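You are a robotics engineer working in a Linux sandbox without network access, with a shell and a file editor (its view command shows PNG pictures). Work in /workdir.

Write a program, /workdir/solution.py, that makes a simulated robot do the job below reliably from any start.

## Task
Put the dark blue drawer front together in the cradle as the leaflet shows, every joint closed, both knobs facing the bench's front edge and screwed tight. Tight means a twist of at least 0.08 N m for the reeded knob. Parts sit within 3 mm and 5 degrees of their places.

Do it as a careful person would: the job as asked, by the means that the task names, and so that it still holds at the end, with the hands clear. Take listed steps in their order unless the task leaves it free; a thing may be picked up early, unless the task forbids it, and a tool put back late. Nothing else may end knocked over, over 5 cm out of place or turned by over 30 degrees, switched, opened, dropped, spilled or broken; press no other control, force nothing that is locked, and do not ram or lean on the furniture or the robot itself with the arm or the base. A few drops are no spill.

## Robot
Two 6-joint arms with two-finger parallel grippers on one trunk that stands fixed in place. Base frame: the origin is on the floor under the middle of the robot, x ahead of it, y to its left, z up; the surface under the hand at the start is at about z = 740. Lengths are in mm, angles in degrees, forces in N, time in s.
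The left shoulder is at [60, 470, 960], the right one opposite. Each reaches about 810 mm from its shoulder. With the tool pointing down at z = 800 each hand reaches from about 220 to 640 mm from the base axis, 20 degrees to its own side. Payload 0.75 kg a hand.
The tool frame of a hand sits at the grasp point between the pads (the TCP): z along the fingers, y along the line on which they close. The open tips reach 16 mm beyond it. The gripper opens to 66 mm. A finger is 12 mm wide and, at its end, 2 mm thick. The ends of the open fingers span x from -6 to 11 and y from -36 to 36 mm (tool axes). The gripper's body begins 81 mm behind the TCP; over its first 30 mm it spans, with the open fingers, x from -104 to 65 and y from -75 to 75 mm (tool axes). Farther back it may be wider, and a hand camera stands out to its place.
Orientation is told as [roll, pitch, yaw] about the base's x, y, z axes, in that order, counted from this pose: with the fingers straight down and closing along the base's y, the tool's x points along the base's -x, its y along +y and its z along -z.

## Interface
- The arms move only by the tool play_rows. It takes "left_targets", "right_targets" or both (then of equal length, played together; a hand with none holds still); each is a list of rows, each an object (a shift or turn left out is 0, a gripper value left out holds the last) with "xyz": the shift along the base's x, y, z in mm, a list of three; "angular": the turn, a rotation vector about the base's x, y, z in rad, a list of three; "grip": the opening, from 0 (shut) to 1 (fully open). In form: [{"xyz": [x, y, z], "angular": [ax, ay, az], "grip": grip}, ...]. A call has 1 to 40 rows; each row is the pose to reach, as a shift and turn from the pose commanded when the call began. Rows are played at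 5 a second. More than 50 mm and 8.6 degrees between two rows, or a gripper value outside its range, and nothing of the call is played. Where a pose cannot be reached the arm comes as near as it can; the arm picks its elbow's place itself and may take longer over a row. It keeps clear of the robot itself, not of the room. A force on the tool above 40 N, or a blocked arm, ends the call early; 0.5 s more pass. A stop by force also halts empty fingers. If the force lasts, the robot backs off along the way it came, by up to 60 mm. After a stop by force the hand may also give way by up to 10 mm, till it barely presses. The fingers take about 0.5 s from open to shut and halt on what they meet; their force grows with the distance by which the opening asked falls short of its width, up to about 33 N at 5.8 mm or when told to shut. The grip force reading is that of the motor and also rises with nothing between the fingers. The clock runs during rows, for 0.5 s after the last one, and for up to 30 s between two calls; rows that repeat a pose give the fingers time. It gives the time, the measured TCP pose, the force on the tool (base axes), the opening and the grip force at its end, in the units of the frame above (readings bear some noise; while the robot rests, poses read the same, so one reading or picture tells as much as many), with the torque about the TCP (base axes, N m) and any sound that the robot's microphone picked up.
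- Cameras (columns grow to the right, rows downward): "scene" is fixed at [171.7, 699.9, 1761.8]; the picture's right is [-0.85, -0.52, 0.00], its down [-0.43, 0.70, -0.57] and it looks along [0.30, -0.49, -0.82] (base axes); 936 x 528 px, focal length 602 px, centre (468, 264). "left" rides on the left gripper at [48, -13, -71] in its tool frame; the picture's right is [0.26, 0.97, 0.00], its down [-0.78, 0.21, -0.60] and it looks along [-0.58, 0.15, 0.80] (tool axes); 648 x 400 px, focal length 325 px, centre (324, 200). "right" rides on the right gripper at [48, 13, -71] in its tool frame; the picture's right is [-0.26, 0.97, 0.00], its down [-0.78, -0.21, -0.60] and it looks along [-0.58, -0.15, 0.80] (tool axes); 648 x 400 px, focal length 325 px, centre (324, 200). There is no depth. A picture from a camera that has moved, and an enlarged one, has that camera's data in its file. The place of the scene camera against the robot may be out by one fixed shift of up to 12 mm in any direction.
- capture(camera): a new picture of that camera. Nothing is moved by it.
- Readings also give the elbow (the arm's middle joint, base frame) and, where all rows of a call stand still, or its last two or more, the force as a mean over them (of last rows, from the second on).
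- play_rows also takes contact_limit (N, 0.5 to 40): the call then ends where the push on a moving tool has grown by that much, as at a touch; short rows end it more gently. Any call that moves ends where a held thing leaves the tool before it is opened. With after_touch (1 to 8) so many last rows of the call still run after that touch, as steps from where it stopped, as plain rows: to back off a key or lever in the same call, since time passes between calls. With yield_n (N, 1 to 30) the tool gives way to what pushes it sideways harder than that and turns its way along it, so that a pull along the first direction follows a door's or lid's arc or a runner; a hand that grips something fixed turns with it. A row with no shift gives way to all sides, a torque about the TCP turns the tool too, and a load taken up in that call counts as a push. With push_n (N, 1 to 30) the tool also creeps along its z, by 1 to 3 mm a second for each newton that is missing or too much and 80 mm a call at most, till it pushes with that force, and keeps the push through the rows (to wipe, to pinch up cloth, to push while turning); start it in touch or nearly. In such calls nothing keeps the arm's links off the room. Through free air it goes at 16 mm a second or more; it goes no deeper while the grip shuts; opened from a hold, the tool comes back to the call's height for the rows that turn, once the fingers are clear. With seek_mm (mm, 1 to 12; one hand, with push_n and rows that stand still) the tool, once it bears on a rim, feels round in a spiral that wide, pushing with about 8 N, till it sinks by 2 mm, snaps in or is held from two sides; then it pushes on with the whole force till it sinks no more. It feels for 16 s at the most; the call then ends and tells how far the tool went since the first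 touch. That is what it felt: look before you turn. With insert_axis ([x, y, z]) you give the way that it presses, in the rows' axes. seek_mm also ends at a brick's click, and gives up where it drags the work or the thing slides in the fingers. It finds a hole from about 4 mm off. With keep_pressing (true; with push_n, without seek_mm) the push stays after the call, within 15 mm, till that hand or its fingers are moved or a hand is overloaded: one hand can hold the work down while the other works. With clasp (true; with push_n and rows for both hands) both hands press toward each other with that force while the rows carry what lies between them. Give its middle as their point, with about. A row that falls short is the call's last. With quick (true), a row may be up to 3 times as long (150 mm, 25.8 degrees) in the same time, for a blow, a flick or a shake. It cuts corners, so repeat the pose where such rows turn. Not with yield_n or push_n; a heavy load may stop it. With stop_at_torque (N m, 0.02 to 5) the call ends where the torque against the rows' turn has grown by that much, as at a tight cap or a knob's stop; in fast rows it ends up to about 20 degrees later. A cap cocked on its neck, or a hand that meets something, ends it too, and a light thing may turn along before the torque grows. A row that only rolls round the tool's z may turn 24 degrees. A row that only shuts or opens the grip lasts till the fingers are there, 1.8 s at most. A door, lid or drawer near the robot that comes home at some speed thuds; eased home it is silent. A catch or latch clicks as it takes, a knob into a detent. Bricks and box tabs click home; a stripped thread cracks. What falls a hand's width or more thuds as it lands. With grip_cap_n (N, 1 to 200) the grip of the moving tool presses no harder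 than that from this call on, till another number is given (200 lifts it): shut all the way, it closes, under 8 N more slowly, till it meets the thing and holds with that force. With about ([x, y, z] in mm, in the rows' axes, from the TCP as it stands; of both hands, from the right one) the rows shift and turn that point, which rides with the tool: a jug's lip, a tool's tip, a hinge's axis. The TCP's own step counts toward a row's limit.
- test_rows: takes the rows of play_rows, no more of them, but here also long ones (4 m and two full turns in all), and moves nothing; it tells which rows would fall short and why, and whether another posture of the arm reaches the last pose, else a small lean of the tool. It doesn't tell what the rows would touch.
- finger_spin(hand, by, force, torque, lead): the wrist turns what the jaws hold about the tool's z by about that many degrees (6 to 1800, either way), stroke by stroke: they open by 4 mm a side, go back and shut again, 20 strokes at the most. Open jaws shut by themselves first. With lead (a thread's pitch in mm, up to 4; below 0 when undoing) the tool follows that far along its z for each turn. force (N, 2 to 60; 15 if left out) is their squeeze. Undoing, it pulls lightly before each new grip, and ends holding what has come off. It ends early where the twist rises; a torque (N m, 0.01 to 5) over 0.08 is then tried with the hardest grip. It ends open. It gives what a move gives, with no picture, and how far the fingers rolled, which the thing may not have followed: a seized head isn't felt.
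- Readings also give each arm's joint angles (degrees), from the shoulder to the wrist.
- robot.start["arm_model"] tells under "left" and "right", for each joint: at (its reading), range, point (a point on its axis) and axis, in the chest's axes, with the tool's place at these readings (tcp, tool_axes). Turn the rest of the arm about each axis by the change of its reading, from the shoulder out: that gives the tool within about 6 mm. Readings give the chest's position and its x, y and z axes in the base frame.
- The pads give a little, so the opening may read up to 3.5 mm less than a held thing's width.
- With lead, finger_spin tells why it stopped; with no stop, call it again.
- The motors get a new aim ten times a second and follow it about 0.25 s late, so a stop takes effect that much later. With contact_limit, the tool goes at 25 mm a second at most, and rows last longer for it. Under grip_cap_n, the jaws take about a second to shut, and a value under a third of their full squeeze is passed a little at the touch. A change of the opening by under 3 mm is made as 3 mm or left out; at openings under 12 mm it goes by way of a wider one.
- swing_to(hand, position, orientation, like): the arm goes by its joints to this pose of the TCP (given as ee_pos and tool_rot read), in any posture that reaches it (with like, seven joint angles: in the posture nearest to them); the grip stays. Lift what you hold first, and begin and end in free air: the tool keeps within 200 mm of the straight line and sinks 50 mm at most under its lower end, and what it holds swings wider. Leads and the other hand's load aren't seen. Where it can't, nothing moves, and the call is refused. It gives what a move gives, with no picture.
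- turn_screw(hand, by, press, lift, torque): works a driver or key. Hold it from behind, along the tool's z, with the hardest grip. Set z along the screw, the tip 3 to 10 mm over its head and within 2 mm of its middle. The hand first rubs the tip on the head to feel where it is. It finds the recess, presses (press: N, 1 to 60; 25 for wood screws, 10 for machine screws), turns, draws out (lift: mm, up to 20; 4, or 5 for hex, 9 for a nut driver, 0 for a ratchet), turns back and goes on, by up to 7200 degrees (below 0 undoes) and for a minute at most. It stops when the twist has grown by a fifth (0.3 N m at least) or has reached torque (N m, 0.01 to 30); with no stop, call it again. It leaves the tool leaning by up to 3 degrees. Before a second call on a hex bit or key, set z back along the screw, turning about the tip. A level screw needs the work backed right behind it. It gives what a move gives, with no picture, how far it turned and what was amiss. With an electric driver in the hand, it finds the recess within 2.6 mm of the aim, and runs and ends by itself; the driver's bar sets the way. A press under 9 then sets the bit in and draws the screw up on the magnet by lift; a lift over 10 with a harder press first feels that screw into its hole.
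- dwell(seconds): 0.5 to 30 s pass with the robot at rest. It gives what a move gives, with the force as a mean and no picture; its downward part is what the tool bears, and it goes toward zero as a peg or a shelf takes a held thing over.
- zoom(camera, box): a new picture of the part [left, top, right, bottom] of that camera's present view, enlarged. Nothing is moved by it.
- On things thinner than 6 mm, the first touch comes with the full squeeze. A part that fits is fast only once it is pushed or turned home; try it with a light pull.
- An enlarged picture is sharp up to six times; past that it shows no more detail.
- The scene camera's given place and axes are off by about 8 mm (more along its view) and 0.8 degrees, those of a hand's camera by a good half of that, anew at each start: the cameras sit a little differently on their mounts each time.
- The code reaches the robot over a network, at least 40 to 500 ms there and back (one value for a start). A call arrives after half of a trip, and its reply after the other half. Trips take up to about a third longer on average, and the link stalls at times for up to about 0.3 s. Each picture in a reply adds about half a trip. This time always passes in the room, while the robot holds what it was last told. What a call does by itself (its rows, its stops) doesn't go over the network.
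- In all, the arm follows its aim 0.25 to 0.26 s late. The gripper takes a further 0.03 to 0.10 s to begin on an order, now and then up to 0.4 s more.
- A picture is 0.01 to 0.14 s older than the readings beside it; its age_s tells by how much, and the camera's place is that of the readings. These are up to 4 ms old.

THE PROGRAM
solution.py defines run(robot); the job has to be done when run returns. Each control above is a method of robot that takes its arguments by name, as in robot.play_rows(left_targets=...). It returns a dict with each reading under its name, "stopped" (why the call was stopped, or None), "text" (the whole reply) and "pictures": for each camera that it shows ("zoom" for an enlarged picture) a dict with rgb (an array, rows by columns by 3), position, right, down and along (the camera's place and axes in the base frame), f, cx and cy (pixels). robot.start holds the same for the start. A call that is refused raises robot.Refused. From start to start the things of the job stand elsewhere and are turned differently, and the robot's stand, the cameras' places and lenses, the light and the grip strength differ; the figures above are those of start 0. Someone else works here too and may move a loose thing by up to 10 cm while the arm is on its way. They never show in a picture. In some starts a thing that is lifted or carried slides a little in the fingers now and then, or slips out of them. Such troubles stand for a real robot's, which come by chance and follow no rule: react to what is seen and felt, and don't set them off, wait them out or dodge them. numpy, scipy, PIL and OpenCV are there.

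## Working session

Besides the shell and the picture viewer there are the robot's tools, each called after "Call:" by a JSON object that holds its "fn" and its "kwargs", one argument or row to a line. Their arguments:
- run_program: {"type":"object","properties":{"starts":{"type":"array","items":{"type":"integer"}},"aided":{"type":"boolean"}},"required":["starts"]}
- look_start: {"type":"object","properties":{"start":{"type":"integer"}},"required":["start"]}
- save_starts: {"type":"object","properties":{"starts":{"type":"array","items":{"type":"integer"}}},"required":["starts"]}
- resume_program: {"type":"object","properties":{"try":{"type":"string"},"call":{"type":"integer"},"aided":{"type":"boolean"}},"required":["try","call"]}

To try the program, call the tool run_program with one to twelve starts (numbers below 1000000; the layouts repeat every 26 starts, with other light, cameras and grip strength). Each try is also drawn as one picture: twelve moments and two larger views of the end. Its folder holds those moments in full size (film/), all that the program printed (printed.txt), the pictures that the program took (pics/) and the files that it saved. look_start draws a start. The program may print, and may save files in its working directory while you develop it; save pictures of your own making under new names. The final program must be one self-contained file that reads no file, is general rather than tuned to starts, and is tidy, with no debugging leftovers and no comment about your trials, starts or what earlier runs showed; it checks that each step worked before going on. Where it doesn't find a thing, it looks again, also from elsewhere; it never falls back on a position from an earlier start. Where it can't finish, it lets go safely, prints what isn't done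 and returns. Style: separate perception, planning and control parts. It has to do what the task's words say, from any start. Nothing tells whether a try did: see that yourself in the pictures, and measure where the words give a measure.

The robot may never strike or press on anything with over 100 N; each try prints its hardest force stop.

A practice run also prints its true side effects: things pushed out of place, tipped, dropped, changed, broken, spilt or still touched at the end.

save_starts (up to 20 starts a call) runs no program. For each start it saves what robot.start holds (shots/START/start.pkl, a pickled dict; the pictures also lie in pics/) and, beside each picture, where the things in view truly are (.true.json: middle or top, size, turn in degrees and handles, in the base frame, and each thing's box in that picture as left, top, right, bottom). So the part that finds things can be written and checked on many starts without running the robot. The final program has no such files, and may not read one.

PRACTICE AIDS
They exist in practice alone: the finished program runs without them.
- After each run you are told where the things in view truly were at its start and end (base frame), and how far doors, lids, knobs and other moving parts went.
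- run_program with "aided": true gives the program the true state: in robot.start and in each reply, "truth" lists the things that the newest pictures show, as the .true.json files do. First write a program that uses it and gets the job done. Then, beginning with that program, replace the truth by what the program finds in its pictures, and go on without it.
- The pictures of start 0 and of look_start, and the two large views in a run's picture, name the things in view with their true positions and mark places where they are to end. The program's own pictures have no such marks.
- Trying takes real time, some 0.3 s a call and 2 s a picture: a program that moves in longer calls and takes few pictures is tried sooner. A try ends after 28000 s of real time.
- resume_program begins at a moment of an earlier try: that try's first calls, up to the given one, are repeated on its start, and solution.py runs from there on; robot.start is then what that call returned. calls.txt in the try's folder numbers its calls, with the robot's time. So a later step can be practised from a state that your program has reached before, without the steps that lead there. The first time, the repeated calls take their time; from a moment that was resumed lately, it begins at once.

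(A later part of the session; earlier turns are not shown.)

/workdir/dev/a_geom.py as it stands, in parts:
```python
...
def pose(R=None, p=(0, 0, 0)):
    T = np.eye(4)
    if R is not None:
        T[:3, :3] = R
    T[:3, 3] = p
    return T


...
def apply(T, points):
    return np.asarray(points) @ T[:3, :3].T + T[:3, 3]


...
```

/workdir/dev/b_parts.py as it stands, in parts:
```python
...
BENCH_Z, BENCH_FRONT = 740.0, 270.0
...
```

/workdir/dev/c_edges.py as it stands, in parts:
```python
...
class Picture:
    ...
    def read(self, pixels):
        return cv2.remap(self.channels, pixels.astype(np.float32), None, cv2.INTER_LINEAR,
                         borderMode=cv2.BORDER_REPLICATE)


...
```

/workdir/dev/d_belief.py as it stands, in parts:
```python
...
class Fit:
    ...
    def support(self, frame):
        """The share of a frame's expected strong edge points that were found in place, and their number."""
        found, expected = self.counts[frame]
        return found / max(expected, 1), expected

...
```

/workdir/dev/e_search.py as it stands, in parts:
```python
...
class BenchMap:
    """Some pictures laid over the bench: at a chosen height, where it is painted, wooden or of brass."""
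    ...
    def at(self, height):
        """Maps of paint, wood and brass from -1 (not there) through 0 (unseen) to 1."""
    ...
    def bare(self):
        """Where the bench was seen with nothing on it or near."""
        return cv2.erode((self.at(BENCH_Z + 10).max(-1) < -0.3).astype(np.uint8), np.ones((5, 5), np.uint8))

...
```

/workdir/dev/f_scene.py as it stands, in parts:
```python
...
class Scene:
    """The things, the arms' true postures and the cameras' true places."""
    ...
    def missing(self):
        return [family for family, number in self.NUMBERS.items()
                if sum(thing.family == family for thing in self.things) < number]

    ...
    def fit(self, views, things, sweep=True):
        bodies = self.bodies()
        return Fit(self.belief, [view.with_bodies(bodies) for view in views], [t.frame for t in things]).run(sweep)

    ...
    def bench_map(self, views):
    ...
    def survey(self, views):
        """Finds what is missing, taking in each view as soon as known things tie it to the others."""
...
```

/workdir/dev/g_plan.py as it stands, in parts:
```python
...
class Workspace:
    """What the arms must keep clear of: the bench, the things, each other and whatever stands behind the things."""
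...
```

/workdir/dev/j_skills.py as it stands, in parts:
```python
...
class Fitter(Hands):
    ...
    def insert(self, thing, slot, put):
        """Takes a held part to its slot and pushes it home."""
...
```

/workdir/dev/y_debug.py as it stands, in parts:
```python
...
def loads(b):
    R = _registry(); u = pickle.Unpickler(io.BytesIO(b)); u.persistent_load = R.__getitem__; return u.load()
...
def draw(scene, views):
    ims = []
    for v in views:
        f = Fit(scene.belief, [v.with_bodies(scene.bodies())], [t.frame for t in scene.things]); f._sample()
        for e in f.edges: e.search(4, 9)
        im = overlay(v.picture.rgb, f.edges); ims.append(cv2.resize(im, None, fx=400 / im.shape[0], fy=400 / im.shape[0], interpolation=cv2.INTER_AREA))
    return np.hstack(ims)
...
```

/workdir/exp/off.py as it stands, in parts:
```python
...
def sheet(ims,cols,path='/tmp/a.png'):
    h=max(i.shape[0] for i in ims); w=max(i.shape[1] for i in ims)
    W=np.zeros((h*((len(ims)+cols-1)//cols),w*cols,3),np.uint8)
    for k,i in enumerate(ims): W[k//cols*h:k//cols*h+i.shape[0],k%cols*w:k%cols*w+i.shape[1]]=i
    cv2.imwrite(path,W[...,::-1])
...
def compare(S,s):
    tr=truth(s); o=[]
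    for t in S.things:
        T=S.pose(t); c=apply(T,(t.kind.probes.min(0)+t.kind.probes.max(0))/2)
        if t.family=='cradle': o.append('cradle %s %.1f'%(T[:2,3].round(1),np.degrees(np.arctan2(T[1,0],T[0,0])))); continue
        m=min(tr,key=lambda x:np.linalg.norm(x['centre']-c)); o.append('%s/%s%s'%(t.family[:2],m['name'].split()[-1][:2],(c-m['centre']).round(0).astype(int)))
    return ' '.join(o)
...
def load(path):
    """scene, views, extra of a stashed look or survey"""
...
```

```bash
cd /workdir; cat dev/e_search.py; cat > exp/s1.py <<'E'
import sys; sys.path.insert(0,'/workdir/exp')
from off import *
S,V,_=load(sys.argv[1]); s=int(sys.argv[1].split('start')[1].split('/')[0])
old=Scene._try
def tr(self,views,family,kind,T):
    r=old(self,views,family,kind,T); print('  try',len(views),family,T[:3,3].round(),'->',r[2][:3,3].round(),'%.2f'%r[0]); return r
if len(sys.argv)>2: Scene._try=tr
t0=time.time(); tied=S.survey(V); print(len(tied),len(V),'%.1fs'%(time.time()-t0),compare(S,s),S.missing())
f=S.fit(tied,S.things,False); print([(t.name,'%.2f/%d'%f.support(t.frame)) for t in S.things])
sheet([draw(S,[v]) for v in V],3)
E
python3 exp/s1.py runs/011_start5/survey0010.pkl v | grep -v 'panel\|knob \[\|upright \[' | cut -c1-330
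```

```text
# ======================================================================================
# Perception: finding things anywhere on the bench
# ======================================================================================


def silhouette(picture, camera, placed):
    """A mask of the pixels that some (pose, shape) pairs cover."""
    mask = np.zeros(picture.size[::-1], np.uint8)
    for T, shape in placed:
        for solid in shape.solids:
            points = apply(inverse(camera) @ T, solid.points)
            a, b = points[solid.edges[:, 0]], points[solid.edges[:, 1]]
            cut = (a[:, 2] < 20) != (b[:, 2] < 20)
            share = (20 - a[cut, 2:]) / (b[cut, 2:] - a[cut, 2:])
            points = np.vstack([points[points[:, 2] >= 20], a[cut] + share * (b[cut] - a[cut])])
            if len(points) > 2:
                pixels = np.clip(picture.pixels(np.eye(4), points)[0], -30000, 30000).astype(np.int32)
                cv2.fillConvexPoly(mask, cv2.convexHull(pixels), 1)
    return mask


class BenchMap:
    """Some pictures laid over the bench: at a chosen height, where it is painted, wooden or of brass."""

    CELL = 3.0
    XS, YS = np.arange(BENCH_FRONT - 30, 830, CELL), np.arange(-780, 820, CELL)

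    def __init__(self, sights):
        """Each sight is a picture, its camera's pose and the mask of what hides the bench in it."""
        self.layers, self.maps = [], {}
        grid = self._grid(BENCH_Z)[15::6, ::6]
        for picture, camera, hidden in sights:
            free = 1 - cv2.dilate(hidden, np.ones((7, 7), np.uint8))
            pixels, depth = picture.pixels(camera, grid)
            pixels = pixels[picture.shows(pixels) & (depth > 0)].astype(int)
            pixels = pixels[free[pixels[:, 1], pixels[:, 0]] > 0]
            if len(pixels) > 5:
                colours = self._colours(picture.channels, picture.channels[pixels[:, 1], pixels[:, 0]])
                self.layers.append((picture, camera, colours * free[..., None]))

    @staticmethod
    def _colours(channels, samples):
        bench = np.median(samples[samples[:, 0] >= np.median(samples[:, 0])], axis=0)
        light = channels[..., 0] / bench[0]
        warmth = channels[..., 1] / (channels[..., 0] + 0.02) - bench[1] / bench[0]
        green = channels[..., 2] / (channels[..., 0] + 0.02) - bench[2] / bench[0]
        paint = np.clip((-warmth - 0.1) / 0.1, 0, 1) * (light < 0.8) * (green < 0.15)
        wood = np.clip((warmth - 0.12) / 0.1, 0, 1) * (light > 0.35)
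        brass = np.clip((warmth - 0.55) / 0.2, 0, 1) * (light > 0.1)
        return np.dstack([paint, wood * (1 - brass), brass, np.ones_like(light)]).astype(np.float32)

    def _grid(self, height):
        return np.stack([*np.meshgrid(self.XS, self.YS, indexing="ij"), np.full((len(self.XS), len(self.YS)), height)], -1)

    def at(self, height):
        """Maps of paint, wood and brass from -1 (not there) through 0 (unseen) to 1."""
        if height not in self.maps:
            grid, total = self._grid(height), 0
            for picture, camera, colours in self.layers:
                pixels, depth = picture.pixels(camera, grid)
                steepness = (camera[2, 3] - height) / np.linalg.norm(grid - camera[:3, 3], axis=-1)
                weight = (depth > 0) * np.maximum(steepness, 0) ** 4 * np.minimum(picture.f / np.abs(depth), 1)
                total = total + weight[..., None] * cv2.remap(colours, pixels.astype(np.float32), None, cv2.INTER_LINEAR)
            total = total + np.zeros((*grid.shape[:2], 4))
            self.maps[height] = ((2 * total[..., :3] - total[..., 3:]) / (total[..., 3:] + 0.003)).astype(np.float32)
        return self.maps[height]

    def bare(self):
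        """Where the bench was seen with nothing on it or near."""
        return cv2.erode((self.at(BENCH_Z + 10).max(-1) < -0.3).astype(np.uint8), np.ones((5, 5), np.uint8))

    def match(self, pattern, count):
        """The best few (score, pose) pairs of a pattern."""
        values = self.at(pattern.height)[..., pattern.colour]
        rows, columns = np.nonzero(cv2.erode(values, np.ones((3, 3))) > 0.3)
        if not len(rows):
            return []
        border = pattern.reach // 2
        top, left = max(rows.min() - border, 0), max(columns.min() - border, 0)
        values = values[top:rows.max() + border + 1, left:columns.max() + border + 1]
        scores = np.array([cv2.filter2D(values, -1, kernel, borderType=cv2.BORDER_CONSTANT)
                           for kernel in pattern.kernels])
        best, turn, found = scores.max(0), scores.argmax(0), []
        for _ in range(count):
            i, j = np.unravel_index(best.argmax(), best.shape)
            place = pose(rot_z(pattern.turns[turn[i, j]]), (self.XS[top + i], self.YS[left + j], BENCH_Z))
            found.append((best[i, j], place @ pattern.rest))
            cv2.circle(best, (int(j), int(i)), int(pattern.apart / self.CELL), -1.0, -1)
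        return found


class Pattern:
    """What a thing shows from above when it rests in some way: patches of its colour, and a rim without."""

    def __init__(self, kind, attitude, lift, height, colour, patches, turns, apart, least=0.4):
        self.kind, self.colour, self.apart, self.least = kind, colour, apart, least
        self.rest, self.height, self.turns = pose(attitude, lift * EZ), BENCH_Z + height, np.array(turns) * DEG
        self.reach = int(max(np.hypot(abs(x) + a / 2 + 12, abs(y) + b / 2 + 12) for x, y, a, b in patches) / BenchMap.CELL)
        ticks = np.arange(-self.reach, self.reach + 1) * BenchMap.CELL
        xs, ys = np.meshgrid(ticks, ticks, indexing="ij")
        self.kernels = [self._kernel(xs * np.cos(t) + ys * np.sin(t), ys * np.cos(t) - xs * np.sin(t), patches)
                        for t in self.turns]

    @staticmethod
    def _kernel(xs, ys, patches):
        def area(x, y, a, b):
            cover = (np.clip((a / 2 - np.abs(xs - x)) / BenchMap.CELL + 0.5, 0, 1)
                     * np.clip((b / 2 - np.abs(ys - y)) / BenchMap.CELL + 0.5, 0, 1))
            return cover / cover.sum()

        kernel = 0
        for x, y, a, b in patches:
            rim = sum(area(x + s * (a / 2 + 6), y, 8, b) + area(x, y + s * (b / 2 + 6), a, 8) for s in (-1, 1))
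            kernel = kernel + (area(x, y, a - 2, b - 2) / 2 - rim / 8) / len(patches)
        return kernel.astype(np.float32)


FACE_UP = rot_y(np.pi / 2)
PATTERNS = {
    "cradle": [Pattern(CRADLE, np.eye(3), 0, 34, 1,
                       [(0, s * 190, 60, 20) for s in (-1, 1)]
                       + [(t * 20.5, s * 125, 20, 70) for s in (-1, 1) for t in (-1, 1)], range(-40, 41, 2), 100, 0.15)],
    "rail": [Pattern(RAIL, np.eye(3), 22.5, 45, 0, [(0, 0, 20, 360)], range(-90, 90, 2), 25),
             Pattern(RAIL, FACE_UP, 10, 20, 0, [(0, 0, 45, 360)], range(-90, 90, 2), 40)],
    "panel": [Pattern(PANEL, FACE_UP, 10, 14, 0, [(0, 0, 118, 130)], range(-90, 90, 4), 80)],
    "upright": [Pattern(MUNTIN, FACE_UP, 10, 20, 0, [(0, 0, 100, 45)], range(-90, 90, 5), 40),
                Pattern(MUNTIN, rot_x(np.pi / 2), 22.5, 45, 0, [(0, 0, 20, 100)], range(-90, 90, 5), 25)],
    "knob": [Pattern(KNOB, FACE_UP, 0, 20, 2, [(0, 0, 26, 26)], (0, 45), 25)],
}
  try 3 rail [384. 111. 762.] -> [386. 109. 762.] 0.95
  try 3 cradle [ 348. -378.  740.] -> [ 350. -379.  740.] 0.08
  try 3 cradle [369. -54. 740.] -> [364. -55. 740.] 0.17
  try 3 cradle [477.  75. 740.] -> [473.  79. 740.] 0.86
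  try 6 rail [336.  60. 762.] -> [337.  58. 762.] 0.96
7 7 7.0s pa/pa[ 2 -3 -2] up/st[ 2 -1  1] ra/ra[ 2 -2  0] cradle [474.5  87.5] 0.0 kn/kn[ 2 -3  1] ra/ra[ 9 -3 12] pa/pa[ 3 -2 -1] up/mu[ 2 -2  0] up/st[ 2 -1  0] kn/kn[ 1 -1  1] []
```

View /tmp/a.png

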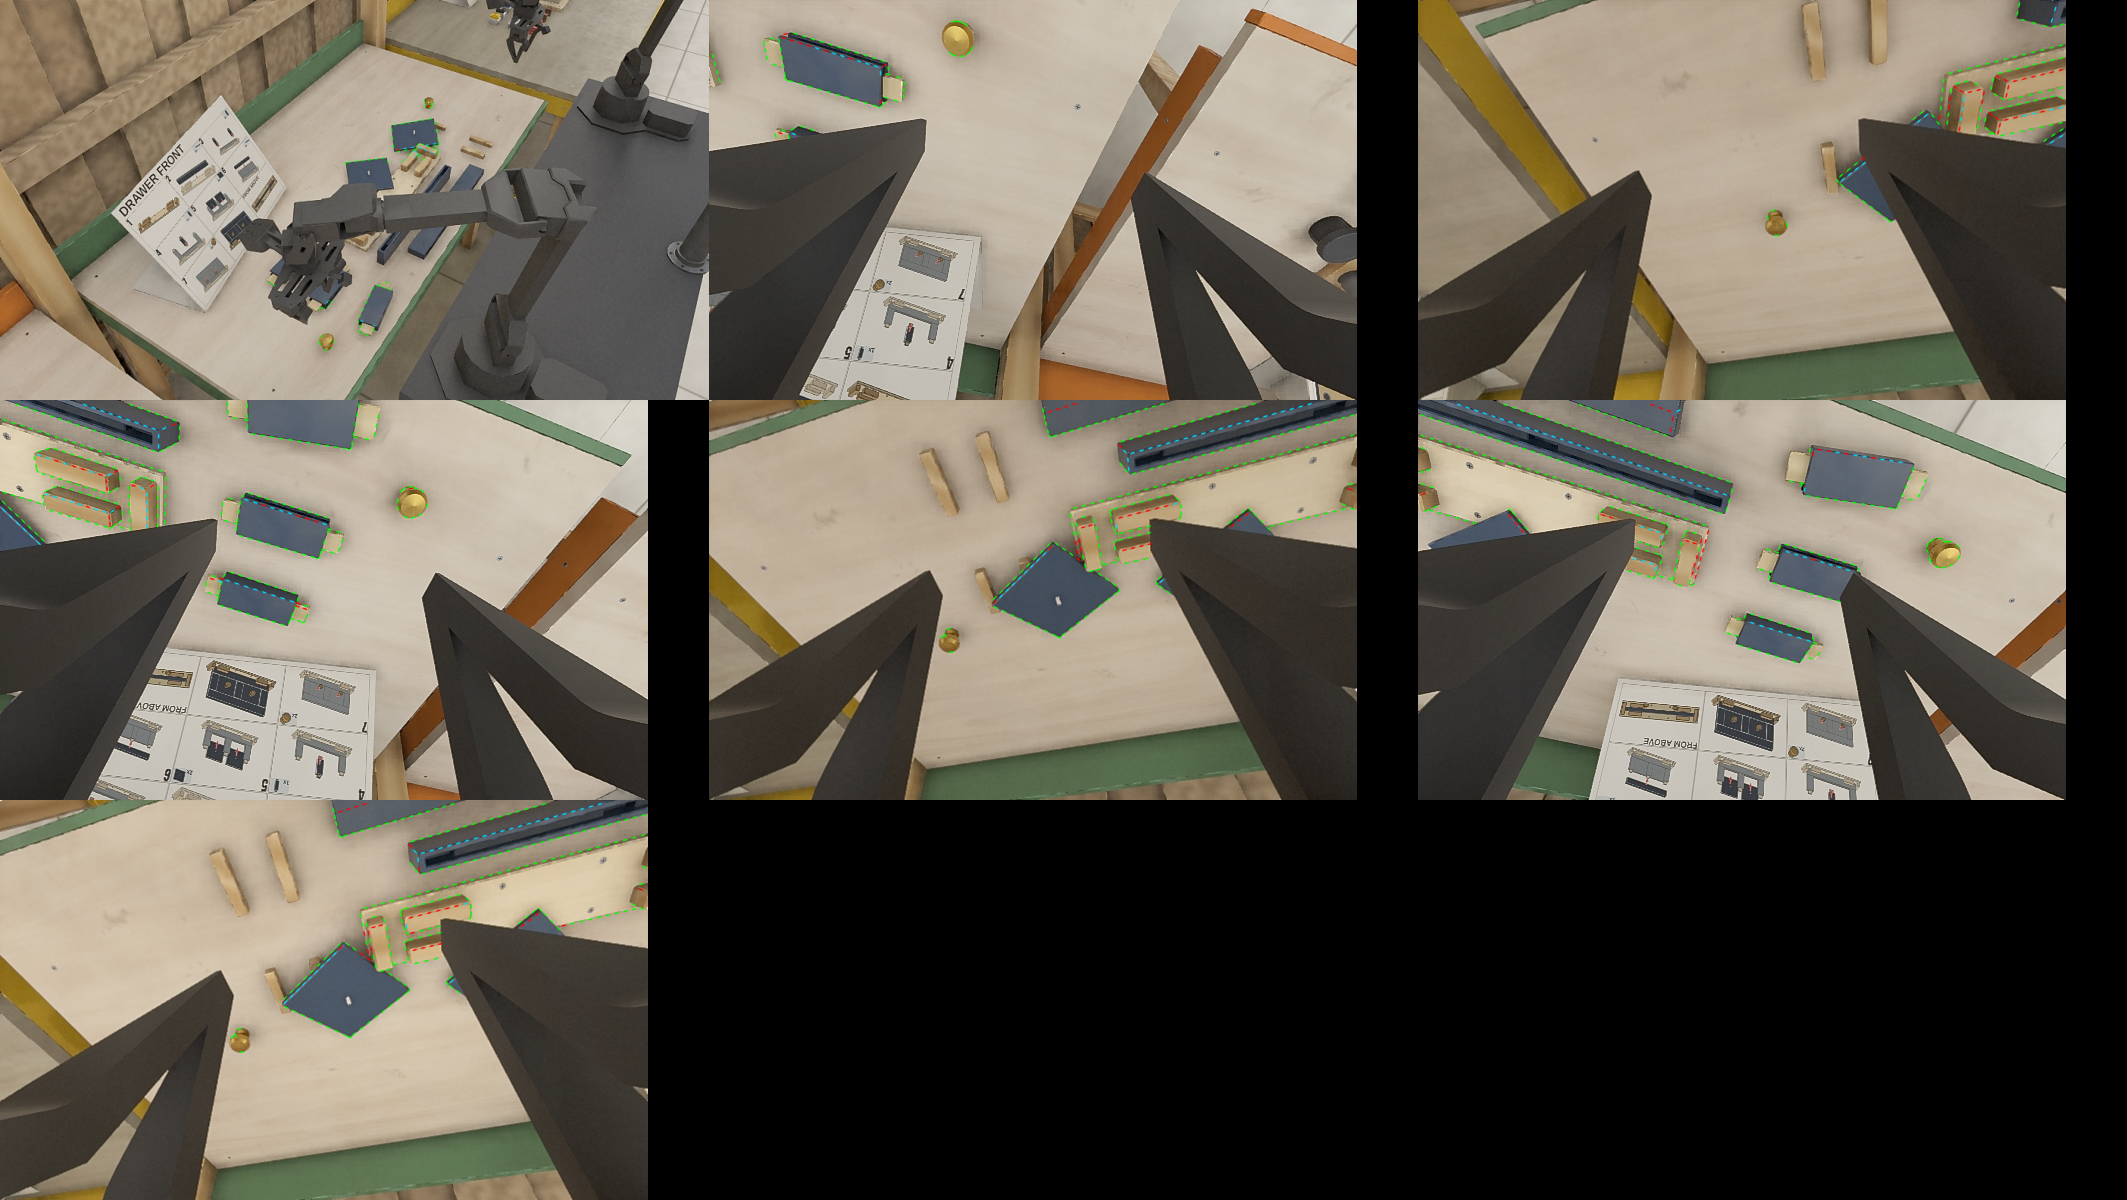

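```bash
cd /workdir; grep -v '^ \|^$\|^<' runs/011_start8/log.txt | cut -c1-250 | sed "s/'//g" | tail -8; cat > exp/r1.py <<'E'
import sys; sys.path.insert(0,'/workdir/exp')
from off import *
job=loads(open(sorted(glob.glob(sys.argv[1]+'/state*'))[-1],'rb').read())
im=np.repeat(job.bare[...,None]*255,3,2).astype(np.uint8)
for t in job.scene.things:
    for p in apply(job.scene.pose(t),t.kind.probes):
        i,j=((p[:2]-(BenchMap.XS[0],BenchMap.YS[0]))/3).astype(int); im[i,j]=(255,0,0)
for y,x in zip(Workspace.YS,job.back):
    i,j=((np.array([x,y])-(BenchMap.XS[0],BenchMap.YS[0]))/3).astype(int)
    if 0<=j<im.shape[1] and i<im.shape[0]: im[i,j]=(0,0,255)
sheet([cv2.resize(im[::-1,::-1],None,fx=2,fy=2,interpolation=0)],1)
E
python3 exp/r1.py runs/011_start8
```

```text
[21 44] pa8[ 362 -361  759] st10[325 249 750] st17[582 268 749] mu24[452 281 750] kn29[313 357 740] kn32[ 442 -564  740] ra34[384 -29 763] ra37[321 -75 750] pa40[566 -51 750] cr42[469 -58 740]
[22 46] checkpoint
[22 46] PICK panel 40 right w5 at[-23.  -2.  -1.] z[0.9 0.4 0.2] x[ 0.5 -0.8 -0.3] cost 7.2 q [39. 54. 51.  2. 51.  2.] None
[24 51]     look panel 40 d0.9/0.5 sup [19/21, 62/62]   ERR [-4.   3.1 -0.6] [ 80.6 -26.2  -5. ]
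[26 52]     look panel 40 d0.5/0.2 sup [6/6, 61/61]   ERR [-3.5  3.  -0.6] [ 80.4 -26.2  -5. ]
[31 58]     look panel 40 d0.3/0.4 sup [19/21, 60/60]   ERR [-3.7  2.4  0.1] [ 80.3 -26.2  -5. ]
[31 58]   held w5 at[-23.  -1.  -1.] z[0.9 0.4 0.2] x[ 0.5 -0.8 -0.3] width 3.4
[31 58] Traceback (most recent call last):
```

View /tmp/a.png

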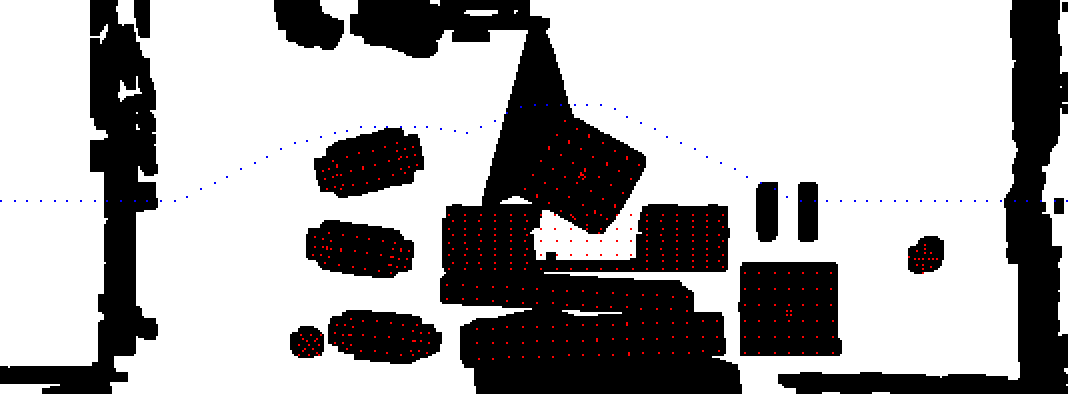

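```bash
cd /workdir; cat > exp/s2.py <<'E'
import sys; sys.path.insert(0,'/workdir/exp')
from off import *
ims=[]
for f in sys.argv[1:]:
    S,V,_=load(f); tied=S.survey(V)
    def col(channels,samples):
        bench = np.median(samples[samples[:, 0] >= np.median(samples[:, 0])], axis=0)
        light = channels[..., 0] / bench[0]
        warmth = channels[..., 1] / (channels[..., 0] + 0.02) - bench[1] / (bench[0]+0.02)
        green = channels[..., 2] / (channels[..., 0] + 0.02) - bench[2] / (bench[0]+0.02)
        return np.dstack([np.clip(0.5+warmth*5,0,1),np.clip(0.5+green*10,0,1),np.clip(light/1.5,0,1),np.ones_like(light)]).astype(np.float32)
    old=BenchMap._colours; BenchMap._colours=staticmethod(col)
    m=S.bench_map(tied).at(BENCH_Z); BenchMap._colours=staticmethod(old)
    m=((m+1)*127).astype(np.uint8)[::-1,::-1]
    ims.append(np.hstack([np.dstack([m[...,k]]*3) for k in range(3)]))
sheet(ims,1)
E
python3 exp/s2.py runs/011_start{3,5,7,8}/survey0010.pkl runs/010_start20/survey0010.pkl
```

```text
(no output)
```

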